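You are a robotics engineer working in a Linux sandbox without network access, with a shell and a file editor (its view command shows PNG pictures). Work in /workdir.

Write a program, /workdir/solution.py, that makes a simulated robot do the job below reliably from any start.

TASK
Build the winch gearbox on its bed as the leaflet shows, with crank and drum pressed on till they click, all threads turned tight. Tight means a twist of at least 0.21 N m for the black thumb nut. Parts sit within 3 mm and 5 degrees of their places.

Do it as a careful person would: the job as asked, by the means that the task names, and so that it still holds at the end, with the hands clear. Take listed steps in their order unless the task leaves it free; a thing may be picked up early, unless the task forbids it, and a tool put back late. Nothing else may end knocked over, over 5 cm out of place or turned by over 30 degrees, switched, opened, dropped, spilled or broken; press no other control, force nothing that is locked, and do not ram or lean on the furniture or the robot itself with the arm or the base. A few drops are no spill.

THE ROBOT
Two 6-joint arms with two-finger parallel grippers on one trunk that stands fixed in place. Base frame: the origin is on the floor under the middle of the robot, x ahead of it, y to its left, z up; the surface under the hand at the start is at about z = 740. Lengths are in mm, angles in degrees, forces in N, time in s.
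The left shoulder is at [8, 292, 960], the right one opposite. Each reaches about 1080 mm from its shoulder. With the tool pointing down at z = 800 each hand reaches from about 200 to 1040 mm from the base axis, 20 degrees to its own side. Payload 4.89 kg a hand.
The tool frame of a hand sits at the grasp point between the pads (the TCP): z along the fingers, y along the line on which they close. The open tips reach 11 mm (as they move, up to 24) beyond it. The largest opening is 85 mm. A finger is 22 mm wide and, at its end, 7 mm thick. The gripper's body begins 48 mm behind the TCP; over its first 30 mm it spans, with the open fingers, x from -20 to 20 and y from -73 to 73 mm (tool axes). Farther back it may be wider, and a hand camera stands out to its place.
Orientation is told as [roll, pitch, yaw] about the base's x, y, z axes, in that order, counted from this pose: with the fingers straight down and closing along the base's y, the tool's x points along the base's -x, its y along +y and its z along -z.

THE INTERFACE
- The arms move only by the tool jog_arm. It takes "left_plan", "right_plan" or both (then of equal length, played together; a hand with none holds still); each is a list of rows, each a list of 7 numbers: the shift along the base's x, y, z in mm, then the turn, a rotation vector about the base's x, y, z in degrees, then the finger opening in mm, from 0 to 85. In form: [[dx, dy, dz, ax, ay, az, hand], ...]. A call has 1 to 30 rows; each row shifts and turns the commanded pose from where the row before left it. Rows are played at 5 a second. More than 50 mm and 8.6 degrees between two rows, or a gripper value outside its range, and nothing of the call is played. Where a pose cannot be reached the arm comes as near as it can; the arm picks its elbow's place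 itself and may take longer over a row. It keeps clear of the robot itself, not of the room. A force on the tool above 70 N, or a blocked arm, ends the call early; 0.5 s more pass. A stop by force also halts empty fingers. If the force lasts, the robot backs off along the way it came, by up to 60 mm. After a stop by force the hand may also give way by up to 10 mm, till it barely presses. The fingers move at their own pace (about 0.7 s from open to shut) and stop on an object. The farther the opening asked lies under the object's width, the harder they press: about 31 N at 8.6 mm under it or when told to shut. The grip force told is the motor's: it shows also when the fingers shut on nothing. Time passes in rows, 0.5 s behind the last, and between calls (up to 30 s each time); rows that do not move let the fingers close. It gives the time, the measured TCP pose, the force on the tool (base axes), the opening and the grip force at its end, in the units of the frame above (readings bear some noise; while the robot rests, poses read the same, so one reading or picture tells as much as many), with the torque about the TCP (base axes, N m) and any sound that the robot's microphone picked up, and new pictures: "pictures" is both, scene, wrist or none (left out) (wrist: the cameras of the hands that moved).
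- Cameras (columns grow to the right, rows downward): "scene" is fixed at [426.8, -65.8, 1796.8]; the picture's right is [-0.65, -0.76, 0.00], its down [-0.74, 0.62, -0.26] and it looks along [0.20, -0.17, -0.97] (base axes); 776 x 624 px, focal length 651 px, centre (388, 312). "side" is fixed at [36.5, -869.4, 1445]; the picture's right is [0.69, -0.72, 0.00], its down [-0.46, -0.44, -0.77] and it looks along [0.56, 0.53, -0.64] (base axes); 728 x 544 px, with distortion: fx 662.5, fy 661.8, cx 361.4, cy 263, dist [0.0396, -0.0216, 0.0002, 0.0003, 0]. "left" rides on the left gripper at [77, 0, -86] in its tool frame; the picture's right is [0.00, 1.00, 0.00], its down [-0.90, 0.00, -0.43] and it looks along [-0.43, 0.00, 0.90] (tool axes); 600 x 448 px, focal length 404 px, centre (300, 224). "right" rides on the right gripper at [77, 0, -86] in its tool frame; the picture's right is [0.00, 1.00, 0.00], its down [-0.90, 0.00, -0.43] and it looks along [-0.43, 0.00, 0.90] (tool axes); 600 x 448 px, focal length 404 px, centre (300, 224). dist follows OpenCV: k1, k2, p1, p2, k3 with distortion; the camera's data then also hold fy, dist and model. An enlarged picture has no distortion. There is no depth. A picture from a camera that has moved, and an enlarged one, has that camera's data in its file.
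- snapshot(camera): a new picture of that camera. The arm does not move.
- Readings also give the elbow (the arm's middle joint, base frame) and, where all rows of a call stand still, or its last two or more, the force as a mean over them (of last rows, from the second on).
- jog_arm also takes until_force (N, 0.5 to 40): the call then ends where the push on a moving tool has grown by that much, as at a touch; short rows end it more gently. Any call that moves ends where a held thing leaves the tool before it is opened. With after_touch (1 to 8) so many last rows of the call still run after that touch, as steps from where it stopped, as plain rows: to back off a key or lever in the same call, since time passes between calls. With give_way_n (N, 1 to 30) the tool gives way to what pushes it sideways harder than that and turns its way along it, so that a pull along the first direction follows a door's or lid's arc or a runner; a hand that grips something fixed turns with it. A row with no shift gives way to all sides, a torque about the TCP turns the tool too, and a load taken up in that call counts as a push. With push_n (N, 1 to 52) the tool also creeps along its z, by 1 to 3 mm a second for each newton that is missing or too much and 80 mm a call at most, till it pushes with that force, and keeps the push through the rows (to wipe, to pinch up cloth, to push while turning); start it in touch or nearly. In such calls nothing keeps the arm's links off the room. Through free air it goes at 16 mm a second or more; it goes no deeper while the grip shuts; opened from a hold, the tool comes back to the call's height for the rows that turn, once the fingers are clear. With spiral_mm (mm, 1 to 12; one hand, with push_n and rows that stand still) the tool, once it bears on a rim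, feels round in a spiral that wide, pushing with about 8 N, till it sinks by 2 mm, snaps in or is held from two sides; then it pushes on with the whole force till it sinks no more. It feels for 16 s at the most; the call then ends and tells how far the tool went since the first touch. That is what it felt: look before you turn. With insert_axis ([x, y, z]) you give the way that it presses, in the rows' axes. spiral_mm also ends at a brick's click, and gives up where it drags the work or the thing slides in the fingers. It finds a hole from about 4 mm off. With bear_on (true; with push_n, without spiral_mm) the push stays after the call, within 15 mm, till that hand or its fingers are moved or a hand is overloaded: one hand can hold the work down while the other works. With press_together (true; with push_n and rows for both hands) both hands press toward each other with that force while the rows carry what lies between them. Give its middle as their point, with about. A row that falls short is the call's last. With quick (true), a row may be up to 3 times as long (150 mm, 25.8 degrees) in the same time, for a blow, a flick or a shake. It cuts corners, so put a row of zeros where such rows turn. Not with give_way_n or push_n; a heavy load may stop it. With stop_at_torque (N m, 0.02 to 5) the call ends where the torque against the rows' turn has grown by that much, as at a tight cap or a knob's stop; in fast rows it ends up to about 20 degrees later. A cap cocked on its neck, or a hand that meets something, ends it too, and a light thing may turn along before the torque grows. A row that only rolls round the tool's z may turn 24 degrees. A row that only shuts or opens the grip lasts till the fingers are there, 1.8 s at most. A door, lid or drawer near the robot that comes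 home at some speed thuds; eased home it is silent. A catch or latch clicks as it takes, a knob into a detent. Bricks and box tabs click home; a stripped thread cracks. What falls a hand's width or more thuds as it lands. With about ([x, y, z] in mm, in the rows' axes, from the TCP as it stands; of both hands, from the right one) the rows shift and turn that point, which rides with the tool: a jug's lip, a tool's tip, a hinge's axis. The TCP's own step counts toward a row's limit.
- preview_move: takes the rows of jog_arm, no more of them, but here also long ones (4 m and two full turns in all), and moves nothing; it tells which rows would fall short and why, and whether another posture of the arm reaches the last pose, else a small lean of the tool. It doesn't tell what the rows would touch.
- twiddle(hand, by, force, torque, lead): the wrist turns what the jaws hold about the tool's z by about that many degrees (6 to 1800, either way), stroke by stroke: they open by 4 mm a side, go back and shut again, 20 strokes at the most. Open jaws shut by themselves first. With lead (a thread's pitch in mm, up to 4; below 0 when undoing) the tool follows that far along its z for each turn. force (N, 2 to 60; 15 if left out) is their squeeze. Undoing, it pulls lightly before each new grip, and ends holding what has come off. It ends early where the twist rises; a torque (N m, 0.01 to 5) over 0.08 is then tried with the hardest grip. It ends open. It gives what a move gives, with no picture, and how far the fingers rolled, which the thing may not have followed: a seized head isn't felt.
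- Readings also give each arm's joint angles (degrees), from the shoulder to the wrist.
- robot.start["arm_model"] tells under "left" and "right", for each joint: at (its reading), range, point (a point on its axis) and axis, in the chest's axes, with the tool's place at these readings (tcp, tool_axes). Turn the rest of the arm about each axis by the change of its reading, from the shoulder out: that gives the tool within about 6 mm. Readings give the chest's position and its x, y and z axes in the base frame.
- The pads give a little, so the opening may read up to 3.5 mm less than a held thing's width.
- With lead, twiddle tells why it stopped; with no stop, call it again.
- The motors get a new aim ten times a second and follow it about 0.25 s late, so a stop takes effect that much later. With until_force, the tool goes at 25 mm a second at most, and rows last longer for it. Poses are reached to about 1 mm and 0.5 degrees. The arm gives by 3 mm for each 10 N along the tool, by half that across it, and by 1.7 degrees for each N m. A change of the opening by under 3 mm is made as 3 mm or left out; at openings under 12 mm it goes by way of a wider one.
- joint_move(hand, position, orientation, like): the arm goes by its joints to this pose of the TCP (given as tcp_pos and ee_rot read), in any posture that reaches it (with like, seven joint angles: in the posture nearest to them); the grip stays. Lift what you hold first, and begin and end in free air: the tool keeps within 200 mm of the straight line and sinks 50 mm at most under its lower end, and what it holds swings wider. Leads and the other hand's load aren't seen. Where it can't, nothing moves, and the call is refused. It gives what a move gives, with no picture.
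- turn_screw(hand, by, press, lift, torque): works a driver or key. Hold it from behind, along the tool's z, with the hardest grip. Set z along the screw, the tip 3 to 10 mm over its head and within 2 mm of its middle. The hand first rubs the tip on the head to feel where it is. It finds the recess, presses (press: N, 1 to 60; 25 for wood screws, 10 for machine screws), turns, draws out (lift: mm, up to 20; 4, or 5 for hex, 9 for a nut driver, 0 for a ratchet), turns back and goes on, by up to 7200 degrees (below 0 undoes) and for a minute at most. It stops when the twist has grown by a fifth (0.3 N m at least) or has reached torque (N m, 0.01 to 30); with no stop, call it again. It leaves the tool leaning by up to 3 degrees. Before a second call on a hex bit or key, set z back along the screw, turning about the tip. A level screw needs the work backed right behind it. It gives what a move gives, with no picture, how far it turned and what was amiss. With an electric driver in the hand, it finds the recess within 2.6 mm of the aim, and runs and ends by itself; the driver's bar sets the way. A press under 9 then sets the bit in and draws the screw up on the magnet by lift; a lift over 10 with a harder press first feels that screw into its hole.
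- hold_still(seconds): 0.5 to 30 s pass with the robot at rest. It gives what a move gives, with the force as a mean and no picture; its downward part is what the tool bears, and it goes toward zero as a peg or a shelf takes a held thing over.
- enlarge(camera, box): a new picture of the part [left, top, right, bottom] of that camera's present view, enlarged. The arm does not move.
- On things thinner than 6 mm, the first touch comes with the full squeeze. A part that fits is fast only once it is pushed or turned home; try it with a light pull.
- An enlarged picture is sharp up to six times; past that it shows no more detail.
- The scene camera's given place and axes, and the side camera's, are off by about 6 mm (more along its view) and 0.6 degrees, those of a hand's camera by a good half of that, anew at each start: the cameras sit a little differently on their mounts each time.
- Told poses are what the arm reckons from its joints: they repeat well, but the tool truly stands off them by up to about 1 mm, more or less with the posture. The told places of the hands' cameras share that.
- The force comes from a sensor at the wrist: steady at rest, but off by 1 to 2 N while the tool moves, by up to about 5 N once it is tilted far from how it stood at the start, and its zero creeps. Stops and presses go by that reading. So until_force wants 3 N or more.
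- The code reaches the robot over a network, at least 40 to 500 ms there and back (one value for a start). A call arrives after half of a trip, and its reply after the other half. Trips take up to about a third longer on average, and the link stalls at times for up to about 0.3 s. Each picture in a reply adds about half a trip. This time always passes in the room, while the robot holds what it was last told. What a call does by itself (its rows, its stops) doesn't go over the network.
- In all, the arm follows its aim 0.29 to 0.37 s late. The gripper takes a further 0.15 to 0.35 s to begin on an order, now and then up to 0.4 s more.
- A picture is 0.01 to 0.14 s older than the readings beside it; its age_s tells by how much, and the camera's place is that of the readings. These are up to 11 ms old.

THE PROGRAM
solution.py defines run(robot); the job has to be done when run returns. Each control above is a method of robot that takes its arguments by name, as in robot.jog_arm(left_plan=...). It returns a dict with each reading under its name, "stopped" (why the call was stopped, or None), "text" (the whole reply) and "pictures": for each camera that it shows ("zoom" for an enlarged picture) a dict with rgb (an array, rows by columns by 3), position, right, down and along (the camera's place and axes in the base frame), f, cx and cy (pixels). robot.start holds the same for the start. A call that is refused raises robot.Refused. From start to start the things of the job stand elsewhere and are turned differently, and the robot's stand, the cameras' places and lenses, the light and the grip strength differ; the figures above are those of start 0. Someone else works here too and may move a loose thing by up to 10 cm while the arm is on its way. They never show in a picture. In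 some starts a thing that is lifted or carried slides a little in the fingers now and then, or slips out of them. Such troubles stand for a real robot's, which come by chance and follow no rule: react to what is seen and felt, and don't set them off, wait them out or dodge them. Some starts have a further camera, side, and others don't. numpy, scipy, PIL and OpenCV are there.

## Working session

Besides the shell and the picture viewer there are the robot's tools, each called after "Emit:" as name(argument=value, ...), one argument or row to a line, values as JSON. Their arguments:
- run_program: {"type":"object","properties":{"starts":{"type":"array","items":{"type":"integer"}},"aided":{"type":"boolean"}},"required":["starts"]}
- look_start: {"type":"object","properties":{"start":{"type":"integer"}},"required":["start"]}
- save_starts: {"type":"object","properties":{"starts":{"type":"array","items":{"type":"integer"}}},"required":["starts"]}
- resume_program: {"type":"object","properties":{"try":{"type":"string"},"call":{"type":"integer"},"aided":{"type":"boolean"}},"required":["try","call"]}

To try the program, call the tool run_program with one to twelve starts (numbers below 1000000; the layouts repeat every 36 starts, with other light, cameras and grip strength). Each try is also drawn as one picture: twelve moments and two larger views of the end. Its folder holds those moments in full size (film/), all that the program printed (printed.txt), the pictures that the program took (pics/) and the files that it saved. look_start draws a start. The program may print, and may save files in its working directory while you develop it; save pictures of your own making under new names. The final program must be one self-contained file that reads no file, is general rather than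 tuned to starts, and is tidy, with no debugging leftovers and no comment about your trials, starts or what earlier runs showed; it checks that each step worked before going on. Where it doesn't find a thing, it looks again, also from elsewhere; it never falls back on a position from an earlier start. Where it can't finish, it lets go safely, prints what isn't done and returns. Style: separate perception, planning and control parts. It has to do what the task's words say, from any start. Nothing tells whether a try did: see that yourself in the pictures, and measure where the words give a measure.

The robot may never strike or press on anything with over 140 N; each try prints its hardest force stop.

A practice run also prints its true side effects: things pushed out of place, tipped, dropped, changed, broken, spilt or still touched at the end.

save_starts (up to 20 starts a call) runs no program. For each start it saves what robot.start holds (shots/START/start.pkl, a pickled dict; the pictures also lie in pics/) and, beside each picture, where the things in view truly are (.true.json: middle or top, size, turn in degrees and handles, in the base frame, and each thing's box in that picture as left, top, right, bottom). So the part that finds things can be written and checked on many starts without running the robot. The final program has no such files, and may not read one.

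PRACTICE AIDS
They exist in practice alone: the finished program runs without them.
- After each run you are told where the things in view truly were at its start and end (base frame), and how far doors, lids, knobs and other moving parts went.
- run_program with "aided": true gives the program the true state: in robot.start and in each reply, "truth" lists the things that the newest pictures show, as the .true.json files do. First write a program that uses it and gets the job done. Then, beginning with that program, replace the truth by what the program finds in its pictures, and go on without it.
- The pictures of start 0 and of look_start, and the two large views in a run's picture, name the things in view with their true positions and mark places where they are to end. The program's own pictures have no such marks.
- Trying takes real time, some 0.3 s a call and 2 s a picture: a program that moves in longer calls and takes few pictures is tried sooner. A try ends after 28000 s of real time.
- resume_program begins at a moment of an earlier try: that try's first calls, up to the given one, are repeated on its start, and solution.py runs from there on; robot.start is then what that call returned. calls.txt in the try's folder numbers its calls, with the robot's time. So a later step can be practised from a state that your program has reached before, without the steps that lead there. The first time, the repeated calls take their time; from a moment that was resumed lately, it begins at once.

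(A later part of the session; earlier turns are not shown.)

Emit:
run_program(
  starts=[60,61,62,63,64,65,66,67,68,69,70,35],
  aided=true,
)

```text
start 60: the program ran to its end; ended at 2016 s after 670 calls; force stops 0; side effects: none; picture: runs/028_start60/film.png
truly, at the start (base frame, mm): steel axle middle [484.0, 39.0, 775.0], turned -68.0 degrees; steel axle middle [495.0, 11.0, 775.0], turned -68.0 degrees; steel axle middle [506.0, -17.0, 775.0], turned -68.0 degrees; steel axle middle [518.0, -44.0, 775.0], turned -68.0 degrees; short spacer middle [607.0, -190.0, 745.0], turned -177.0 degrees; long spacer middle [375.0, -543.0, 750.0], turned 160.0 degrees; crank pinion middle [414.0, -27.0, 767.0], turned 96.0 degrees; double gear middle [280.0, -94.0, 749.0], turned -114.0 degrees; double gear middle [404.0, -134.0, 749.0], turned 38.0 degrees; drum gear middle [759.0, 77.0, 757.0], turned -111.0 degrees; bearing bridge middle [657.0, -211.0, 756.0], turned -90.0 degrees; black thumb nut middle [432.0, -347.0, 747.0], turned -27.0 degrees; black thumb nut middle [421.0, -263.0, 747.0], turned -37.0 degrees; hand crank middle [445.0, -495.0, 760.0], turned -80.0 degrees; string drum middle [595.0, -491.0, 754.0], turned 77.0 degrees; red thumb nut middle [617.0, 310.0, 855.0], turned -90.0 degrees
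truly, at the end (base frame, mm): steel axle middle [532.0, -307.0, 782.0], turned -64.0 degrees; steel axle middle [532.0, -269.0, 782.0], turned -74.0 degrees; steel axle middle [532.0, -231.0, 782.0], turned -73.0 degrees; steel axle middle [532.0, -193.0, 782.0], turned -73.0 degrees; short spacer middle [532.0, -269.0, 775.0], turned -132.0 degrees; long spacer middle [532.0, -307.0, 780.0], turned 179.0 degrees; crank pinion middle [532.0, -192.0, 797.0], turned 89.0 degrees; double gear middle [532.0, -269.0, 789.0], turned -87.0 degrees; double gear middle [532.0, -231.0, 779.0], turned 40.0 degrees; drum gear middle [533.0, -307.0, 807.0], turned -124.0 degrees; bearing bridge middle [532.0, -250.0, 805.0], turned -90.0 degrees; black thumb nut middle [532.0, -142.0, 816.0], turned -43.0 degrees; black thumb nut middle [532.0, -358.0, 816.0], turned -109.0 degrees; hand crank middle [532.0, -202.0, 831.0], turned -91.0 degrees; string drum middle [533.0, -307.0, 825.0], turned 78.0 degrees; wheel guard middle [617.0, 420.0, 844.0], turned -90.0 degrees
[670] end, 0 to do, cpu 127, t 2016

start 61: the program ran to its end; ended at 1866 s after 676 calls; force stops 0; side effects: none; picture: runs/028_start61/film.png
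truly, at the start (base frame, mm): steel axle middle [659.0, -123.0, 775.0], turned -82.0 degrees; steel axle middle [662.0, -153.0, 775.0], turned -82.0 degrees; steel axle middle [666.0, -182.0, 775.0], turned -82.0 degrees; steel axle middle [670.0, -212.0, 775.0], turned -82.0 degrees; short spacer middle [855.0, -544.0, 745.0], turned 53.0 degrees; long spacer middle [842.0, -715.0, 750.0], turned -57.0 degrees; crank pinion middle [997.0, 14.0, 767.0], turned 170.0 degrees; double gear middle [610.0, -47.0, 749.0], turned -72.0 degrees; double gear middle [807.0, -134.0, 749.0], turned 152.0 degrees; drum gear middle [861.0, -23.0, 757.0], turned -23.0 degrees; bearing bridge middle [906.0, -271.0, 756.0], turned -88.0 degrees; black thumb nut middle [877.0, -606.0, 747.0], turned 139.0 degrees; black thumb nut middle [712.0, -621.0, 747.0], turned -112.0 degrees; hand crank middle [640.0, -367.0, 760.0], turned -75.0 degrees; string drum middle [797.0, -558.0, 754.0], turned 82.0 degrees
truly, at the end (base frame, mm): steel axle middle [782.0, -407.0, 782.0], turned 64.0 degrees; steel axle middle [782.0, -369.0, 782.0], turned 101.0 degrees; steel axle middle [782.0, -331.0, 782.0], turned -78.0 degrees; steel axle middle [782.0, -292.0, 782.0], turned -77.0 degrees; short spacer middle [782.0, -369.0, 775.0], turned 74.0 degrees; long spacer middle [782.0, -407.0, 780.0], turned -52.0 degrees; crank pinion middle [782.0, -293.0, 797.0], turned -104.0 degrees; double gear middle [782.0, -331.0, 779.0], turned -121.0 degrees; double gear middle [782.0, -369.0, 789.0], turned 162.0 degrees; drum gear middle [782.0, -407.0, 807.0], turned -35.0 degrees; bearing bridge middle [781.0, -350.0, 805.0], turned -90.0 degrees; black thumb nut middle [782.0, -458.0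, 816.0], turned 115.0 degrees; black thumb nut middle [782.0, -242.0, 816.0], turned -133.0 degrees; hand crank middle [782.0, -303.0, 831.0], turned -89.0 degrees; string drum middle [782.0, -407.0, 825.0], turned 77.0 degrees
[676] end, 0 to do, cpu 125, t 1866

start 62: the program ran to its end; ended at 1577 s after 489 calls; force stops 0; side effects: none; picture: runs/028_start62/film.png
truly, at the start (base frame, mm): steel axle middle [722.0, 73.0, 775.0], turned -58.0 degrees; steel axle middle [738.0, 47.0, 775.0], turned -58.0 degrees; steel axle middle [754.0, 22.0, 775.0], turned -58.0 degrees; steel axle middle [770.0, -4.0, 775.0], turned -58.0 degrees; short spacer middle [759.0, -462.0, 745.0], turned 13.0 degrees; long spacer middle [637.0, -161.0, 750.0], turned 70.0 degrees; crank pinion middle [636.0, 78.0, 767.0], turned -116.0 degrees; double gear middle [533.0, -114.0, 749.0], turned 127.0 degrees; double gear middle [890.0, -39.0, 749.0], turned -2.0 degrees; drum gear middle [922.0, 118.0, 757.0], turned 21.0 degrees; bearing bridge middle [827.0, -282.0, 756.0], turned -89.0 degrees; black thumb nut middle [842.0, -464.0, 747.0], turned 104.0 degrees; black thumb nut middle [699.0, -448.0, 747.0], turned 5.0 degrees; hand crank middle [1025.0, -444.0, 760.0], turned 87.0 degrees; string drum middle [553.0, -326.0, 754.0], turned 74.0 degrees; red thumb nut middle [817.0, 310.0, 855.0], turned -90.0 degrees
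truly, at the end (base frame, mm): steel axle middle [732.0, -307.0, 782.0], turned -57.0 degrees; steel axle middle [732.0, -269.0, 782.0], turned -62.0 degrees; steel axle middle [732.0, -192.0, 782.0], turned -56.0 degrees; steel axle middle [732.0, -231.0, 782.0], turned -60.0 degrees; short spacer middle [732.0, -269.0, 775.0], turned 14.0 degrees; long spacer middle [732.0, -307.0, 780.0], turned 67.0 degrees; crank pinion middle [732.0, -192.0, 797.0], turned -115.0 degrees; double gear middle [732.0, -231.0, 779.0], turned 134.0 degrees; double gear middle [732.0, -268.0, 789.0], turned -22.0 degrees; drum gear middle [732.0, -307.0, 807.0], turned 22.0 degrees; bearing bridge middle [732.0, -249.0, 805.0], turned -90.0 degrees; black thumb nut middle [732.0, -358.0, 816.0], turned -147.0 degrees; black thumb nut middle [732.0, -142.0, 816.0], turned -20.0 degrees; hand crank middle [733.0, -202.0, 831.0], turned -89.0 degrees; string drum middle [732.0, -307.0, 825.0], turned 82.0 degrees
[489] end, 0 to do, cpu 70, t 1576

start 63: the program ran to its end; ended at 1277 s after 383 calls; force stops 0; side effects: none; picture: runs/028_start63/film.png
truly, at the start (base frame, mm): steel axle middle [646.0, 35.0, 775.0], turned -123.0 degrees; steel axle middle [629.0, 10.0, 775.0], turned -123.0 degrees; steel axle middle [613.0, -15.0, 775.0], turned -123.0 degrees; steel axle middle [596.0, -40.0, 775.0], turned -123.0 degrees; short spacer middle [627.0, -283.0, 745.0], turned 52.0 degrees; long spacer middle [680.0, -573.0, 750.0], turned -19.0 degrees; crank pinion middle [631.0, -224.0, 767.0], turned 86.0 degrees; double gear middle [844.0, 102.0, 749.0], turned 23.0 degrees; double gear middle [761.0, -6.0, 749.0], turned -157.0 degrees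; drum gear middle [883.0, 1.0, 757.0], turned 0.0 degrees; bearing bridge middle [839.0, -237.0, 756.0], turned -91.0 degrees; black thumb nut middle [896.0, -381.0, 747.0], turned 71.0 degrees; black thumb nut middle [893.0, -517.0, 747.0], turned -97.0 degrees; hand crank middle [564.0, -276.0, 760.0], turned 166.0 degrees; string drum middle [776.0, -476.0, 754.0], turned 23.0 degrees; axle block middle [621.0, -3.0, 751.0], turned -123.0 degrees
truly, at the end (base frame, mm): steel axle middle [732.0, -307.0, 782.0], turned -124.0 degrees; steel axle middle [732.0, -269.0, 782.0], turned -121.0 degrees; steel axle middle [732.0, -231.0, 782.0], turned -124.0 degrees; steel axle middle [732.0, -193.0, 782.0], turned -123.0 degrees; short spacer middle [732.0, -269.0, 775.0], turned 47.0 degrees; long spacer middle [732.0, -307.0, 780.0], turned -17.0 degrees; crank pinion middle [732.0, -193.0, 797.0], turned 88.0 degrees; double gear middle [732.0, -269.0, 789.0], turned 40.0 degrees; double gear middle [732.0, -230.0, 779.0], turned -160.0 degrees; drum gear middle [733.0, -307.0, 807.0], turned -11.0 degrees; bearing bridge middle [732.0, -250.0, 805.0], turned -90.0 degrees; black thumb nut middle [732.0, -142.0, 816.0], turned 63.0 degrees; black thumb nut middle [732.0, -358.0, 816.0], turned -128.0 degrees; hand crank middle [732.0, -203.0, 831.0], turned -90.0 degrees; string drum middle [733.0, -307.0, 825.0], turned 23.0 degrees
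[383] end, 0 to do, cpu 52, t 1277

start 64: the program ran to its end; ended at 1174 s after 357 calls; force stops 0; side effects: none; picture: runs/028_start64/film.png
truly, at the start (base frame, mm): steel axle middle [591.0, 10.0, 775.0], turned -94.0 degrees; steel axle middle [589.0, -20.0, 775.0], turned -94.0 degrees; steel axle middle [586.0, -50.0, 775.0], turned -94.0 degrees; steel axle middle [584.0, -80.0, 775.0], turned -94.0 degrees; short spacer middle [651.0, -437.0, 745.0], turned 96.0 degrees; long spacer middle [780.0, -521.0, 750.0], turned 79.0 degrees; crank pinion middle [761.0, -91.0, 767.0], turned -118.0 degrees; double gear middle [688.0, 20.0, 749.0], turned -55.0 degrees; double gear middle [517.0, -192.0, 749.0], turned 33.0 degrees; drum gear middle [878.0, -24.0, 757.0], turned 71.0 degrees; bearing bridge middle [760.0, -255.0, 756.0], turned -91.0 degrees; black thumb nut middle [723.0, -579.0, 747.0], turned -174.0 degrees; black thumb nut middle [702.0, -461.0, 747.0], turned -167.0 degrees; hand crank middle [487.0, -444.0, 760.0], turned 108.0 degrees; string drum middle [562.0, -470.0, 754.0], turned 102.0 degrees; bridge rest middle [760.0, -255.0, 746.0], turned -91.0 degrees
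truly, at the end (base frame, mm): steel axle middle [632.0, -307.0, 782.0], turned -103.0 degrees; steel axle middle [632.0, -269.0, 782.0], turned -80.0 degrees; steel axle middle [632.0, -231.0, 782.0], turned -89.0 degrees; steel axle middle [632.0, -192.0, 782.0], turned -91.0 degrees; short spacer middle [632.0, -269.0, 775.0], turned 92.0 degrees; long spacer middle [632.0, -307.0, 780.0], turned 80.0 degrees; crank pinion middle [632.0, -192.0, 797.0], turned -176.0 degrees; double gear middle [632.0, -269.0, 789.0], turned -53.0 degrees; double gear middle [632.0, -230.0, 779.0], turned 58.0 degrees; drum gear middle [632.0, -307.0, 807.0], turned 56.0 degrees; bearing bridge middle [632.0, -249.0, 805.0], turned -90.0 degrees; black thumb nut middle [632.0, -358.0, 816.0], turned 154.0 degrees; black thumb nut middle [632.0, -142.0, 816.0], turned -160.0 degrees; hand crank middle [632.0, -202.0, 831.0], turned -90.0 degrees; string drum middle [632.0, -307.0, 825.0], turned 102.0 degrees; red thumb nut middle [717.0, 530.0, 855.0], turned -90.0 degrees
[357] end, 0 to do, cpu 51, t 1174

start 65: the program ran to its end; ended at 1535 s after 512 calls; force stops 0; side effects: none; picture: runs/028_start65/film.png
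truly, at the start (base frame, mm): steel axle middle [710.0, 12.0, 775.0], turned -78.0 degrees; steel axle middle [717.0, -17.0, 775.0], turned -78.0 degrees; steel axle middle [723.0, -47.0, 775.0], turned -78.0 degrees; steel axle middle [729.0, -76.0, 775.0], turned -78.0 degrees; short spacer middle [647.0, -222.0, 745.0], turned 18.0 degrees; long spacer middle [607.0, -484.0, 750.0], turned 139.0 degrees; crank pinion middle [577.0, -107.0, 767.0], turned 126.0 degrees; double gear middle [495.0, -108.0, 749.0], turned 122.0 degrees; double gear middle [835.0, -34.0, 749.0], turned -130.0 degrees; drum gear middle [695.0, 96.0, 757.0], turned -127.0 degrees; bearing bridge middle [864.0, -279.0, 756.0], turned -110.0 degrees; black thumb nut middle [584.0, -392.0, 747.0], turned 167.0 degrees; black thumb nut middle [693.0, -421.0, 747.0], turned 82.0 degrees; hand crank middle [891.0, -594.0, 760.0], turned 91.0 degrees; string drum middle [831.0, -482.0, 754.0], turned -95.0 degrees; axle block middle [720.0, -32.0, 751.0], turned -78.0 degrees
truly, at the end (base frame, mm): steel axle middle [732.0, -307.0, 782.0], turned -76.0 degrees; steel axle middle [732.0, -269.0, 782.0], turned -78.0 degrees; steel axle middle [732.0, -231.0, 782.0], turned -73.0 degrees; steel axle middle [732.0, -192.0, 782.0], turned -74.0 degrees; short spacer middle [732.0, -268.0, 775.0], turned 0.0 degrees; long spacer middle [732.0, -307.0, 780.0], turned 139.0 degrees; crank pinion middle [732.0, -192.0, 797.0], turned 89.0 degrees; double gear middle [732.0, -230.0, 779.0], turned 143.0 degrees; double gear middle [733.0, -268.0, 789.0], turned -130.0 degrees; drum gear middle [732.0, -307.0, 807.0], turned -128.0 degrees; bearing bridge middle [732.0, -250.0, 805.0], turned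 -90.0 degrees; black thumb nut middle [732.0, -142.0, 816.0], turned 117.0 degrees; black thumb nut middle [732.0, -358.0, 816.0], turned 107.0 degrees; hand crank middle [732.0, -202.0, 831.0], turned -89.0 degrees; string drum middle [732.0, -307.0, 825.0], turned -99.0 degrees
[512] end, 0 to do, cpu 88, t 1535

start 66: the program ran to its end; ended at 1876 s after 644 calls; force stops 0; side effects: none; picture: runs/028_start66/film.png
truly, at the start (base frame, mm): steel axle middle [808.0, 21.0, 775.0], turned -92.0 degrees; steel axle middle [807.0, -9.0, 775.0], turned -92.0 degrees; steel axle middle [806.0, -39.0, 775.0], turned -92.0 degrees; steel axle middle [805.0, -69.0, 775.0], turned -92.0 degrees; short spacer middle [818.0, -435.0, 745.0], turned 103.0 degrees; long spacer middle [941.0, -402.0, 750.0], turned 89.0 degrees; crank pinion middle [727.0, -3.0, 767.0], turned -165.0 degrees; double gear middle [722.0, 88.0, 749.0], turned 174.0 degrees; double gear middle [917.0, 26.0, 749.0], turned -170.0 degrees; drum gear middle [826.0, 100.0, 757.0], turned 134.0 degrees; bearing bridge middle [946.0, -214.0, 756.0], turned -83.0 degrees; black thumb nut middle [710.0, -240.0, 747.0], turned 175.0 degrees; black thumb nut middle [717.0, -424.0, 747.0], turned -148.0 degrees; hand crank middle [767.0, -182.0, 760.0], turned 92.0 degrees; string drum middle [839.0, -529.0, 754.0], turned -65.0 degrees; axle block middle [807.0, -24.0, 751.0], turned -92.0 degrees
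truly, at the end (base frame, mm): steel axle middle [832.0, -307.0, 782.0], turned -91.0 degrees; steel axle middle [832.0, -269.0, 782.0], turned -91.0 degrees; steel axle middle [832.0, -231.0, 782.0], turned -92.0 degrees; steel axle middle [832.0, -192.0, 782.0], turned -90.0 degrees; short spacer middle [832.0, -269.0, 775.0], turned 78.0 degrees; long spacer middle [832.0, -307.0, 780.0], turned 90.0 degrees; crank pinion middle [832.0, -192.0, 797.0], turned -165.0 degrees; double gear middle [832.0, -230.0, 779.0], turned -56.0 degrees; double gear middle [832.0, -269.0, 789.0], turned -143.0 degrees; drum gear middle [832.0, -307.0, 807.0], turned 135.0 degrees; bearing bridge middle [832.0, -250.0, 805.0], turned -90.0 degrees; black thumb nut middle [832.0, -358.0, 816.0], turned 151.0 degrees; black thumb nut middle [832.0, -142.0, 816.0], turned -179.0 degrees; hand crank middle [832.0, -202.0, 831.0], turned -91.0 degrees; string drum middle [832.0, -307.0, 825.0], turned -85.0 degrees
[644] end, 0 to do, cpu 138, t 1876

start 67: the program ran to its end; ended at 2383 s after 757 calls; force stops 0; side effects: gb crank on the floor; picture: runs/028_start67/film.png
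truly, at the start (base frame, mm): steel axle middle [743.0, 16.0, 775.0], turned -89.0 degrees; steel axle middle [743.0, -14.0, 775.0], turned -89.0 degrees; steel axle middle [744.0, -44.0, 775.0], turned -89.0 degrees; steel axle middle [745.0, -74.0, 775.0], turned -89.0 degrees; short spacer middle [593.0, -503.0, 745.0], turned -126.0 degrees; long spacer middle [755.0, -450.0, 750.0], turned -116.0 degrees; crank pinion middle [635.0, 19.0, 767.0], turned 168.0 degrees; double gear middle [837.0, -82.0, 749.0], turned 134.0 degrees; double gear middle [593.0, -181.0, 749.0], turned 94.0 degrees; drum gear middle [978.0, -24.0, 757.0], turned -176.0 degrees; bearing bridge middle [892.0, -299.0, 756.0], turned -89.0 degrees; black thumb nut middle [971.0, -123.0, 747.0], turned -160.0 degrees; black thumb nut middle [655.0, -261.0, 747.0], turned -160.0 degrees; hand crank middle [655.0, -324.0, 760.0], turned 96.0 degrees; string drum middle [810.0, -508.0, 754.0], turned -147.0 degrees; red thumb nut middle [867.0, 310.0, 855.0], turned -90.0 degrees
truly, at the end (base frame, mm): steel axle middle [782.0, -307.0, 782.0], turned -87.0 degrees; steel axle middle [782.0, -269.0, 782.0], turned -86.0 degrees; steel axle middle [782.0, -231.0, 782.0], turned -87.0 degrees; steel axle middle [782.0, -192.0, 782.0], turned -91.0 degrees; short spacer middle [782.0, -269.0, 775.0], turned -135.0 degrees; long spacer middle [782.0, -307.0, 780.0], turned -115.0 degrees; crank pinion middle [782.0, -192.0, 798.0], turned 156.0 degrees; double gear middle [783.0, -268.0, 789.0], turned 35.0 degrees; double gear middle [782.0, -231.0, 779.0], turned 133.0 degrees; drum gear middle [783.0, -307.0, 807.0], turned -47.0 degrees; bearing bridge middle [783.0, -250.0, 805.0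], turned -90.0 degrees; black thumb nut middle [782.0, -358.0, 816.0], turned 177.0 degrees; black thumb nut middle [782.0, -142.0, 816.0], turned -173.0 degrees; hand crank middle [484.0, 67.0, 22.0], turned 88.0 degrees; string drum middle [783.0, -307.0, 825.0], turned -138.0 degrees
[757] end, 1 to do, cpu 755, t 2383

start 68: the program ran to its end; ended at 1479 s after 509 calls; force stops 0; side effects: none; picture: runs/028_start68/film.png
truly, at the start (base frame, mm): steel axle middle [746.0, 9.0, 775.0], turned -87.0 degrees; steel axle middle [747.0, -21.0, 775.0], turned -87.0 degrees; steel axle middle [749.0, -51.0, 775.0], turned -87.0 degrees; steel axle middle [750.0, -81.0, 775.0], turned -87.0 degrees; short spacer middle [975.0, -560.0, 745.0], turned -6.0 degrees; long spacer middle [776.0, -438.0, 750.0], turned -118.0 degrees; crank pinion middle [927.0, -15.0, 767.0], turned -92.0 degrees; double gear middle [649.0, -147.0, 749.0], turned -167.0 degrees; double gear middle [965.0, 159.0, 749.0], turned -100.0 degrees; drum gear middle [823.0, -1.0, 757.0], turned -107.0 degrees; bearing bridge middle [892.0, -209.0, 756.0], turned -77.0 degrees; black thumb nut middle [671.0, -222.0, 747.0], turned 56.0 degrees; black thumb nut middle [784.0, -512.0, 747.0], turned 47.0 degrees; hand crank middle [916.0, -410.0, 760.0], turned -103.0 degrees; string drum middle [870.0, -511.0, 754.0], turned -39.0 degrees; axle block middle [748.0, -36.0, 751.0], turned -87.0 degrees
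truly, at the end (base frame, mm): steel axle middle [782.0, -307.0, 782.0], turned 30.0 degrees; steel axle middle [782.0, -269.0, 782.0], turned -100.0 degrees; steel axle middle [782.0, -231.0, 782.0], turned -57.0 degrees; steel axle middle [782.0, -193.0, 782.0], turned -90.0 degrees; short spacer middle [782.0, -269.0, 775.0], turned -6.0 degrees; long spacer middle [782.0, -307.0, 780.0], turned -118.0 degrees; crank pinion middle [782.0, -192.0, 797.0], turned -65.0 degrees; double gear middle [782.0, -231.0, 779.0], turned -177.0 degrees; double gear middle [782.0, -269.0, 789.0], turned -98.0 degrees; drum gear middle [782.0, -307.0, 807.0], turned -101.0 degrees; bearing bridge middle [782.0, -249.0, 805.0], turned -90.0 degrees; black thumb nut middle [782.0, -142.0, 816.0], turned 32.0 degrees; black thumb nut middle [782.0, -358.0, 816.0], turned 21.0 degrees; hand crank middle [782.0, -202.0, 831.0], turned -90.0 degrees; string drum middle [782.0, -307.0, 825.0], turned -59.0 degrees
[509] end, 0 to do, cpu 87, t 1479

start 69: the program ran to its end; ended at 1369 s after 447 calls; force stops 0; side effects: none; picture: runs/028_start69/film.png
truly, at the start (base frame, mm): steel axle middle [697.0, -35.0, 775.0], turned -98.0 degrees; steel axle middle [693.0, -65.0, 775.0], turned -98.0 degrees; steel axle middle [688.0, -94.0, 775.0], turned -98.0 degrees; steel axle middle [684.0, -124.0, 775.0], turned -98.0 degrees; short spacer middle [803.0, -196.0, 745.0], turned 17.0 degrees; long spacer middle [815.0, -395.0, 750.0], turned 140.0 degrees; crank pinion middle [596.0, -340.0, 767.0], turned 14.0 degrees; double gear middle [842.0, -56.0, 749.0], turned 116.0 degrees; double gear middle [982.0, -40.0, 749.0], turned -18.0 degrees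; drum gear middle [605.0, -219.0, 757.0], turned 41.0 degrees; bearing bridge middle [877.0, -257.0, 756.0], turned -81.0 degrees; black thumb nut middle [639.0, -447.0, 747.0], turned 177.0 degrees; black thumb nut middle [727.0, -477.0, 747.0], turned -43.0 degrees; hand crank middle [916.0, -529.0, 760.0], turned -83.0 degrees; string drum middle [911.0, -633.0, 754.0], turned 173.0 degrees; axle block middle [691.0, -79.0, 751.0], turned -98.0 degrees
truly, at the end (base frame, mm): steel axle middle [733.0, -357.0, 782.0], turned -101.0 degrees; steel axle middle [732.0, -319.0, 782.0], turned -101.0 degrees; steel axle middle [732.0, -281.0, 782.0], turned -101.0 degrees; steel axle middle [732.0, -243.0, 782.0], turned -103.0 degrees; short spacer middle [732.0, -319.0, 775.0], turned 0.0 degrees; long spacer middle [733.0, -356.0, 780.0], turned 147.0 degrees; crank pinion middle [733.0, -242.0, 797.0], turned 32.0 degrees; double gear middle [732.0, -281.0, 779.0], turned 97.0 degrees; double gear middle [733.0, -319.0, 789.0], turned 51.0 degrees; drum gear middle [733.0, -356.0, 807.0], turned 38.0 degrees; bearing bridge middle [733.0, -299.0, 805.0], turned -90.0 degrees; black thumb nut middle [732.0, -192.0, 816.0], turned 155.0 degrees; black thumb nut middle [732.0, -408.0, 816.0], turned -77.0 degrees; hand crank middle [733.0, -252.0, 831.0], turned -90.0 degrees; string drum middle [733.0, -356.0, 825.0], turned 173.0 degrees
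[447] end, 0 to do, cpu 84, t 1369

start 70: the program ran to its end; ended at 1469 s after 511 calls; force stops 0; side effects: none; picture: runs/028_start70/film.png
truly, at the start (base frame, mm): steel axle middle [674.0, -93.0, 775.0], turned -125.0 degrees; steel axle middle [657.0, -118.0, 775.0], turned -125.0 degrees; steel axle middle [639.0, -142.0, 775.0], turned -125.0 degrees; steel axle middle [622.0, -167.0, 775.0], turned -125.0 degrees; short spacer middle [599.0, -386.0, 745.0], turned 101.0 degrees; long spacer middle [836.0, -582.0, 750.0], turned -38.0 degrees; crank pinion middle [671.0, -28.0, 767.0], turned 93.0 degrees; double gear middle [687.0, 67.0, 749.0], turned -29.0 degrees; double gear middle [998.0, 32.0, 749.0], turned -171.0 degrees; drum gear middle [860.0, 68.0, 757.0], turned 89.0 degrees; bearing bridge middle [904.0, -215.0, 756.0], turned -86.0 degrees; black thumb nut middle [870.0, -427.0, 747.0], turned 167.0 degrees; black thumb nut middle [898.0, -527.0, 747.0], turned 15.0 degrees; hand crank middle [772.0, -515.0, 760.0], turned 18.0 degrees; string drum middle [701.0, -405.0, 754.0], turned -76.0 degrees; axle block middle [648.0, -130.0, 751.0], turned -125.0 degrees
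truly, at the end (base frame, mm): steel axle middle [782.0, -307.0, 782.0], turned -139.0 degrees; steel axle middle [782.0, -269.0, 782.0], turned -118.0 degrees; steel axle middle [782.0, -231.0, 782.0], turned -123.0 degrees; steel axle middle [782.0, -193.0, 782.0], turned -122.0 degrees; short spacer middle [782.0, -269.0, 775.0], turned 104.0 degrees; long spacer middle [782.0, -307.0, 780.0], turned -37.0 degrees; crank pinion middle [782.0, -192.0, 797.0], turned 62.0 degrees; double gear middle [782.0, -230.0, 779.0], turned -4.0 degrees; double gear middle [782.0, -268.0, 789.0], turned -166.0 degrees; drum gear middle [782.0, -307.0, 807.0], turned 74.0 degrees; bearing bridge middle [782.0, -250.0, 805.0], turned -90.0 degrees; black thumb nut middle [782.0, -142.0, 816.0], turned 152.0 degrees; black thumb nut middle [782.0, -358.0, 816.0], turned -1.0 degrees; hand crank middle [782.0, -202.0, 831.0], turned -90.0 degrees; string drum middle [782.0, -307.0, 825.0], turned -106.0 degrees
[511] end, 0 to do, cpu 82, t 1469

start 35: the program ran to its end; ended at 1438 s after 485 calls; force stops 0; side effects: none; picture: runs/028_start35/film.png
truly, at the start (base frame, mm): steel axle middle [603.0, -54.0, 775.0], turned -124.0 degrees; steel axle middle [587.0, -79.0, 775.0], turned -124.0 degrees; steel axle middle [570.0, -104.0, 775.0], turned -124.0 degrees; steel axle middle [554.0, -129.0, 775.0], turned -124.0 degrees; short spacer middle [603.0, -323.0, 745.0], turned 103.0 degrees; long spacer middle [898.0, -487.0, 750.0], turned 155.0 degrees; crank pinion middle [583.0, -369.0, 767.0], turned 71.0 degrees; double gear middle [677.0, 33.0, 749.0], turned 11.0 degrees; double gear middle [881.0, -61.0, 749.0], turned 92.0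 degrees; drum gear middle [982.0, -90.0, 757.0], turned -132.0 degrees; bearing bridge middle [861.0, -242.0, 756.0], turned -90.0 degrees; black thumb nut middle [825.0, -435.0, 747.0], turned 54.0 degrees; black thumb nut middle [659.0, -379.0, 747.0], turned -135.0 degrees; hand crank middle [826.0, -530.0, 760.0], turned -33.0 degrees; string drum middle [647.0, -454.0, 754.0], turned -94.0 degrees; axle block middle [578.0, -92.0, 751.0], turned -124.0 degrees
truly, at the end (base frame, mm): steel axle middle [732.0, -357.0, 782.0], turned -123.0 degrees; steel axle middle [732.0, -319.0, 782.0], turned -123.0 degrees; steel axle middle [732.0, -281.0, 782.0], turned -123.0 degrees; steel axle middle [732.0, -243.0, 782.0], turned -122.0 degrees; short spacer middle [732.0, -319.0, 775.0], turned 111.0 degrees; long spacer middle [732.0, -357.0, 780.0], turned 150.0 degrees; crank pinion middle [732.0, -243.0, 797.0], turned 114.0 degrees; double gear middle [732.0, -281.0, 779.0], turned -15.0 degrees; double gear middle [732.0, -319.0, 789.0], turned 109.0 degrees; drum gear middle [732.0, -357.0, 807.0], turned -132.0 degrees; bearing bridge middle [732.0, -300.0, 805.0], turned -90.0 degrees; black thumb nut middle [732.0, -408.0, 816.0], turned 149.0 degrees; black thumb nut middle [732.0, -192.0, 816.0], turned -164.0 degrees; hand crank middle [732.0, -253.0, 831.0], turned -89.0 degrees; string drum middle [732.0, -357.0, 825.0], turned -130.0 degrees
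[485] end, 0 to do, cpu 87, t 1438
```

```bash
cd /workdir; tail -30 runs/028_start67/log.txt; cd dev; python3 t_rec.py 028 2>&1 | tail -80
```

```text
[68 t=150] done: axle 1
[80 t=179] done: axle 2
[93 t=209] done: axle 3
[108 t=242] done: axle 4
[115 t=256] short spacer: the fingers did not close on it
[142 t=324] done: short spacer
[154 t=352] done: long spacer
[161 t=368] crank pinion: injected drop
[186 t=424] done: crank pinion
[193 t=440] first double gear: injected drop
[218 t=498] done: first double gear
[225 t=514] second double gear: injected drop
[235 t=539] second double gear: it is not on its seat
[279 t=646] done: second double gear
[286 t=664] drum gear: injected drop
[296 t=690] drum gear: it is not on its seat
[314 t=743] drum gear: stopped in row 18 (right hand): the held thing left the tool; the commanded pose is now the measured one
[360 t=860] done: drum gear
[367 t=876] bridge: injected drop
[393 t=938] done: bridge
[415 t=1144] done: thumb nut 1
[438 t=1354] done: thumb nut 2
[445 t=1371] drum: injected drop
[499 t=1502] done: drum
[507 t=1529] crank: injected drop
[517 t=1556] crank: it is not on its seat
[756 t=2379] no crank is found. Not done: crank
[757 t=2383] end, 1 to do, cpu 755, t 2383
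 617 crank        from[186, -92, 18] true([254, -88, 17], 39) est[([239, -90, 16], 35)] -> DONEx1
== 028_start61
 88 axle         from[-146, -199, 18] true([-229, -98, 35], 0) est[([-175, -256, 4], 90)] -> gone DONEx1
 144 axle         from[39, -42, 31] true([105, -101, 4], 90) est[([57, -103, 4], 90)] -> metx3 DONEx1
 243 short spacer from[74, 77, 34] true([96, 107, 5], 0) est[([95, 106, 5], 0)] -> DONEx1
 276 long spacer  from[87, -75, 44] true([94, -91, 10], 0) est[([93, -91, 10], 0)] -> DONEx1
 317 crank pinion from[-122, -27, 95] true([-182, -27, 27], 0) est[([-183, -28, 27], 0)] -> DONEx1
 361 double gear  from[19, 0, 86] true([20, 1, 49], 0) est -> DONEx1
 372 drum gear    from[-282, -126, 31] true([-286, -87, 17], 0) est[([-287, -89, 17], 0)] -> stopped in row 12 (right hand):  DONEx1
 391 drum gear    from[-292, -236, 17] true([-302, -198, 17], 0) est[([-303, -200, 17], 0)] -> DONEx1
 426 bridge       from[0, 0, 95] true([-18, 135, 15], 177) est[([-18, 134, 16], 0)] -> notseat gonex3 the right hand did not get where DONEx1
 562 thumb nut    from[-108, 0, 99] true([-107, 2, 83], 0) est -> DONEx1
 605 drum         from[58, -11, 100] true([58, 1, 85], 0) est -> DONEx1
 621 crank        from[-31, -106, 24] true([40, -116, 17], 39) est[([29, -125, 16], 35)] -> DONEx1
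== 028_start62
 62 axle         from[-152, -1, 81] true([-192, -18, 30], 0) est[([-191, -17, 30], 0)] -> DONEx1
 159 crank pinion from[-58, -1, 86] true([-57, 0, 57], 0) est -> DONEx1
 170 double gear  from[-40, -82, 64] true([-59, -119, 9], 0) est[([-59, -119, 10], 0)] -> DONEx1
 203 double gear  from[-17, -87, 43] true([-34, -92, 9], 0) est[([-34, -92, 10], 0)] -> empty DONEx1
 267 bridge       from[1, 1, 95] true([19, 71, 4], 0) est[([19, 71, 4], 0)] -> notseat DONEx1
 356 thumb nut    from[181, 38, 54] true([164, 98, 15], 90) est[([164, 97, 15], 90)] -> DONEx1
 419 drum         from[58, -102, 57] true([67, -143, 14], 0) est[([68, -143, 14], 0)] -> DONEx1
 456 crank        from[184, -92, 18] true([170, -92, 20], 0) est[([180, -91, 11], 0)] -> DONEx1
== 028_start63
 191 bridge       from[0, 0, 98] true([9, 71, 4], 180) est[([9, 71, 4], 0)] -> notseat DONEx1
 242 thumb nut    from[-149, 17, 92] true([-215, 23, 7], 0) est[([-215, 23, 7], 0)] -> notseat DONEx1
 293 thumb nut    from[208, 136, 18] true([258, 154, 7], 0) est[([258, 153, 7], 0)] -> DONEx1
 337 drum         from[57, 0, 100] true([57, 0, 86], 0) est -> DONEx1
== 028_start64
 188 bridge       from[0, 0, 98] true([0, 0, 65], 0) est -> DONEx1
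 200 thumb nut    from[-73, -87, 53] true([-13, -106, 7], 180) est[([-13, -106, 7], 180)] -> DONEx1
 284 thumb nut    from[204, 6, 46] true([233, 24, 7], 0) est[([232, 24, 7], 0)] -> DONEx1
== 028_start65
 198 drum gear    from[54, -7, 82] true([38, -66, 24], 16) est[([38, -66, 23], 17)] -> notseat DONEx1
 259 bridge       from[4, 16, 95] true([43, 141, 16], 180) est[([44, 141, 16], 0)] -> notseat DONEx1
 298 thumb nut    from[-86, -81, 56] true([6, -88, 7], 0) est[([6, -88, 7], 0)] -> DONEx1
 341 thumb nut    from[144, -21, 93] true([162, -25, 7], 180) est[([162, -25, 7], 180)] -> notseat DONEx1
 437 drum         from[58, -11, 102] true([57, 0, 86], 0) est -> DONEx1
 459 crank        from[45, -94, 18] true([74, -111, 10], 90) est[([67, -101, 12], 90)] -> DONEx1
== 028_start66
 156 crank pinion from[-158, -101, 18] true([-205, -102, 27], 0) est[([-205, -102, 28], 0)] -> DONEx1
 188 double gear  from[-25, -4, 95] true([23, -113, 11], 175) est[([22, -115, 10], 180)] -> notseat DONEx1
 250 double gear  from[19, 0, 86] true([20, 1, 49], 0) est -> DONEx1
 288 bridge       from[-27, 92, 60] true([-36, 114, 16], 0) est[([-35, 113, 16], 0)] -> gone emptyx2 noway DONEx1
 518 drum         from[102, -94, 54] true([137, -94, 14], 0) est[([136, -95, 14], 0)] -> DONEx1
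 555 crank        from[-55, -33, 95] true([28, -98, 10], 90) est[([18, -89, 12], 90)] -> notseat stopped in row 6 (left hand): th DONEx1
 585 crank        from[-29, -216, 23] true([10, -177, 10], 90) est[([-2, -186, 12], 90)] -> DONEx1
== 028_start67
 161 crank pinion from[-162, -120, 18] true([-212, -137, 28], 0) est[([-211, -136, 28], 0)] -> DONEx1
 193 double gear  from[-31, -47, 93] true([-43, -76, 10], 0) est[([-42, -74, 10], 0)] -> DONEx1
 225 double gear  from[-13, 20, 94] true([-35, 65, 26], 9) est[([-34, 65, 26], 17)] -> notseat DONEx1
 286 drum gear    from[57, 0, 83] true([84, 65, 17], 128) est[([86, 65, 16], 126)] -> notseat stopped in row 18 (right hand):  DONEx1
 314 drum gear    from[130, -99, 48] true([241, -118, 17], 128) est[([241, -117, 16], 126)] -> DONEx1
 367 bridge       from[31, 79, 64] true([41, 116, 17], 0) est[([42, 117, 16], 0)] -> DONEx1
 445 drum         from[57, 0, 97] true([255, 27, 22], 91) est[([256, 28, 21], 90)] -> DONEx1
 507 crank        from[-53, -41, 81] true([-155, -128, 13], 151) est[([-143, -121, 15], 151)] -> notseat crank end, 1 to do, cpu 755, t 2383x1
== 028_start68
 75 axle         from[-119, -79, 18] true([-166, -70, 16], 65) est[([-166, -68, 15], 65)] -> DONEx1
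 107 axle         from[-174, -91, 18] true([-214, -98, 30], 0) est[([-214, -98, 30], 0)] -> DONEx1
 140 axle         from[89, -98, 18] true([83, -103, 4], 90) est[([82, -104, 4], 90)] -> DONEx1
 210 double gear  from[-19, 0, 85] true([-18, -1, 39], 0) est -> it sits 6 mm too high DONEx1
 280 bridge       from[-3, 6, 95] true([-22, 77, 4], 180) est[([-23, 77, 4], 0)] -> notseat met DONEx1
 362 thumb nut    from[205, 4, 51] true([250, 0, 7], 0) est[([248, 0, 7], 0)] -> DONEx1
 404 drum         from[57, 0, 95] true([32, 204, 14], 0) est[([31, 204, 14], 0)] -> notseat DONEx1
 449 crank        from[-57, 0, 99] true([32, -203, 10], 90) est[([21, -213, 12], 90)] -> notseat DONEx1
== 028_start69
 141 crank pinion from[-58, 0, 86] true([-59, -1, 57], 0) est -> DONEx1
 152 double gear  from[-175, 73, 22] true([-222, 74, 9], 0) est[([-220, 75, 9], 0)] -> DONEx1
 185 double gear  from[19, -1, 86] true([-43, -120, 9], 180) est[([-42, -119, 9], 180)] -> notseat DONEx1
 249 drum gear    from[36, -65, 66] true([24, -90, 17], 0) est[([25, -89, 17], 0)] -> DONEx1
 317 thumb nut    from[128, -2, 96] true([164, -1, 7], 0) est[([166, -1, 7], 0)] -> notseat DONEx1
 366 drum         from[57, 0, 100] true([54, 0, 86], 0) est -> DONEx1
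 384 crank        from[-57, 1, 95] true([-69, 55, 22], 67) est[([-72, 46, 28], 66)] -> notseat DONEx1
== 028_start70
 135 crank pinion from[-190, -12, 53] true([-201, -47, 27], 0) est[([-201, -48, 28], 0)] -> DONEx1
 182 double gear  from[-228, 73, 18] true([-242, 117, 9], 0) est[([-242, 116, 10], 0)] -> DONEx1
 231 bridge       from[0, 1, 98] true([2, 88, 4], 0) est[([1, 87, 4], 0)] -> notseat DONEx1
 271 thumb nut    from[225, -125, 18] true([225, -80, 7], 0) est[([224, -81, 7], 0)] -> DONEx1
 336 drum         from[57, 0, 95] true([82, 3, 91], 28) est[] -> notseat DONEx1
 458 crank        from[5, -92, 17] true([50, -86, 17], 39) est[([36, -91, 16], 35)] -> DONEx1
```

```bash
cd /workdir; cat dev/tl.sh; sed -n 1,40p dev/show.py; dev/tl.sh 028_start67 505 600 "hand crank" | cut -c1-220
```

```text
#!/bin/bash
# tl.sh run a b name
cd /workdir; python3 dev/show.py $1 $2 $3 "$4" | grep -vE "view>send" | python3 -c "
import sys,re
p=None
for l in sys.stdin:
    if '[(' in l:
        s=l[l.index('[('):]
        if s!=p: print(l[:l.index('[(')],s.strip()[:230])
        p=s
    elif not l.rstrip().endswith('[]'): print(l.rstrip()[:150])
"
import sys; sys.path.insert(0,'/workdir/dev')
from load import *
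run=sys.argv[1]; a=int(sys.argv[2]) if len(sys.argv)>2 else 0; b=int(sys.argv[3]) if len(sys.argv)>3 else 10**6
for n,name,given,r,note in load(run,False):
    if a<=n<=b:
        h='left' if ('left_plan' in given or given.get('camera')=='left' or given.get('hand')=='left') else 'right'
        st='>'.join(s for s in note.get('stack',[]) if s not in('run','build','fit','call','jog','follow','bring'))[-24:]
        if name=='enlarge':
            if len(sys.argv)>4: print(n,st,[(t['centre'],t['yaw'],t['tilt']) for t in r.get('truth') or [] if sys.argv[4] in t['name']])
            continue
        plan=np.array(given.get(h+'_plan',[[0]*7]))
        o=' '.join(f'{k[:6]}={v}' for k,v in given.items() if not k.endswith('_plan') and k not in('camera','hand','insert_axis','box','about'))
        f=lambda v,d=1:' '.join(f'{x:.{d}f}' for x in v)
        stop=(r.get('stopped') or '').replace('the force on the tool changed by as much as was asked','touch').replace('; the commanded pose is now the measured one','').replace('stopped in row','row').replace(' (right hand)','')
        print(n,h[0],st,f"{len(plan)}r[{f(plan[:,:6].sum(0),0)}]{plan[-1,6]:.0f}",o,'->',f(r[h+'_tcp_pos']),'|',f(r[h+'_ee_rot'],0),'w',r.get(h+'_width'),'F',f(r[h+'_ft_force'],0),stop[:70],r.get('heard') or '')
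505 r ace>lower>travel>jog_arm 21r[46 131 18 0 -0 33]0  -> 700.9 -203.6 794.2 | -0 0 -51 w 23.9 F -1 -1 -1
506 r ace>lower>travel>jog_arm 19r[42 5 63 0 -0 72]36  -> 742.1 -197.7 857.1 | 0 0 21 w 36.3 F -1 -1 -0
507 r ace>lower>travel>jog_arm 1r[0 0 0 0 0 0]0  -> 742.0 -197.6 857.1 | 0 0 21 w 0.0 F -1 -1 -1
508 r let_go>grip>jog_arm 1r[0 0 0 0 0 0]34  -> 742.0 -197.6 857.1 | 0 0 21 w 34.0 F -1 -1 -1
509 _seat>height_on_pin>look  [([654.0, -96.0, 752.0], 123.0, 151)]
530 r pick>send>travel>jog_arm 20r[-21 35 -29 26 22 128]46  -> 632.0 -68.5 838.2 | -5 26 8 w 46.4 F -1 -1 0
531 r pick>send>travel>jog_arm 20r[-17 29 -38 -28 13 109]46  -> 616.0 -39.9 799.7 | -9 61 114 w 46.4 F -2 -3 -2
532 r pick>jog_arm 5r[16 -25 -16 -0 0 -0]46  -> 632.9 -65.9 783.6 | -9 61 114 w 46.4 F -2 -3 -2
533 r pick>feel>jog_arm 13r[19 -28 -19 -0 0 -0]46 until_=8.0 -> 651.8 -94.2 764.4 | -9 61 114 w 46.4 F -2 -2 -1
534 r pick>grip>jog_arm 1r[0 0 0 0 0 0]0  -> 651.7 -94.1 764.3 | -9 61 114 w 24.4 F -1 -2 -1
535 r ace>lower>travel>jog_arm 17r[-18 -11 27 42 24 0]0  -> 634.1 -104.6 790.7 | -4 13 117 w 23.9 F -1 -2 -1
536 r ace>lower>travel>jog_arm 17r[-18 -11 -5 40 27 4]0  -> 615.8 -115.7 785.7 | 0 -35 120 w 23.9 F -1 0 1
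537 r place>lower>feel>jog_arm 6r[0 -1 -19 0 0 0]0 until_=8.0 -> 617.0 -116.6 771.3 | 0 -35 120 w 23.9 F -1 1 2 row 6: touch; the commanded pose now l
538 r ace>release>grip>jog_arm 1r[0 0 0 0 0 0]34  -> 616.9 -116.6 771.3 | 0 -35 120 w 34.0 F -1 1 1
539 r release>back_off>jog_arm 7r[22 -37 61 0 0 0]34  -> 638.4 -153.5 831.7 | 0 -35 120 w 34.0 F -1 1 -0
541 plan>find>view>look  [([586.0, -68.0, 752.0], 129.0, 151)]
552 r pick>send>travel>jog_arm 21r[-27 33 -28 25 23 135]46  -> 561.3 -41.3 839.3 | -5 27 14 w 46.4 F -1 -1 0
553 r pick>send>travel>jog_arm 20r[-21 26 -38 -28 9 109]46  -> 540.9 -14.5 800.3 | -9 61 120 w 46.4 F -1 -3 -1
554 r pick>jog_arm 5r[20 -25 -17 0 -0 -0]46  -> 561.1 -39.6 783.6 | -9 61 120 w 46.4 F -1 -2 -1
555 r pick>feel>jog_arm 13r[23 -26 -19 0 -0 -0]46 until_=8.0 -> 583.2 -64.9 763.6 | -9 61 120 w 46.4 F -1 -2 -1
556 r pick>grip>jog_arm 1r[0 0 0 0 0 0]0  -> 583.1 -64.7 763.8 | -9 61 120 w 24.4 F -1 -2 -1
557 r ace>lower>travel>jog_arm 17r[10 -14 28 40 27 -3]0  -> 594.0 -79.7 791.5 | -4 13 120 w 23.9 F -1 -1 -1
558 r ace>lower>travel>jog_arm 17r[10 -14 -4 39 28 1]0  -> 604.5 -94.0 787.3 | 0 -35 120 w 23.9 F -1 1 1
559 r place>lower>feel>jog_arm 6r[-1 2 -19 -0 -0 -0]0 until_=8.0 -> 604.3 -92.7 771.7 | -0 -35 120 w 23.9 F -1 1 2 row 6: touch; the commanded pose no
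560 r ace>release>grip>jog_arm 1r[0 0 0 0 0 0]34  -> 604.2 -92.8 771.7 | -0 -35 120 w 34.0 F -1 1 1
561 r release>back_off>jog_arm 7r[21 -37 61 0 0 0]34  -> 625.3 -130.1 833.0 | -0 -35 120 w 34.0 F -1 1 0
563 plan>find>view>look  [([579.0, -41.0, 752.0], 111.0, 151)]
574 r pick>send>travel>jog_arm 21r[-14 42 -28 29 17 133]46  -> 568.0 -8.3 838.6 | 5 27 14 w 46.4 F -0 -1 1
575 r pick>send>travel>jog_arm 20r[-11 33 -38 -26 14 103]46  -> 557.6 25.1 800.8 | 9 61 119 w 46.4 F -1 -3 -0
576 r pick>jog_arm 5r[10 -30 -18 -0 0 0]46  -> 567.7 -4.7 782.5 | 9 61 120 w 46.4 F -1 -3 -1
577 r pick>feel>jog_arm 13r[12 -33 -18 -0 0 -0]46 until_=8.0 -> 579.1 -38.1 764.7 | 10 61 121 w 46.4 F -1 -3 -1
578 r pick>grip>jog_arm 1r[0 0 0 0 0 0]0  -> 579.2 -38.1 764.7 | 10 61 121 w 23.9 F -2 -3 -1
579 r ace>lower>travel>jog_arm 17r[7 -15 26 43 21 3]0  -> 585.7 -54.5 791.0 | 5 13 120 w 23.9 F -1 -2 -1
580 r ace>lower>travel>jog_arm 17r[7 -15 -6 44 20 -1]0  -> 591.5 -69.8 785.7 | 0 -35 120 w 23.9 F -1 0 1
581 r place>lower>feel>jog_arm 6r[1 1 -19 0 -0 0]0 until_=8.0 -> 592.1 -69.2 770.1 | 0 -35 120 w 23.9 F -1 -0 2 row 6: touch; the commanded pose now l
582 r ace>release>grip>jog_arm 1r[0 0 0 0 0 0]34  -> 592.0 -69.2 770.1 | 0 -35 120 w 33.6 F -1 0 1
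583 r release>back_off>jog_arm 7r[22 -37 62 0 0 0]34  -> 613.9 -106.3 831.6 | 0 -35 120 w 33.6 F -1 1 -0
585 plan>find>view>look  [([569.0, -19.0, 752.0], 108.0, 151)]
596 r pick>send>travel>jog_arm 21r[-11 42 -28 30 17 132]46  -> 557.9 13.0 838.8 | 5 27 12 w 46.0 F -1 -1 1
597 r pick>send>travel>jog_arm 20r[-9 33 -38 -25 15 102]46  -> 548.7 46.2 800.3 | 9 61 117 w 46.0 F -1 -3 -1
598 r pick>jog_arm 5r[10 -29 -17 -0 -0 0]46  -> 559.5 17.5 783.1 | 9 61 117 w 46.0 F -1 -2 -0
599 r pick>feel>jog_arm 13r[9 -34 -19 -0 -0 0]46 until_=8.0 -> 568.2 -16.2 763.8 | 9 61 117 w 46.0 F -1 -3 -1
600 r pick>grip>jog_arm 1r[0 0 0 0 0 0]0  -> 568.2 -16.1 763.9 | 9 61 117 w 23.9 F -2 -3 -0
```

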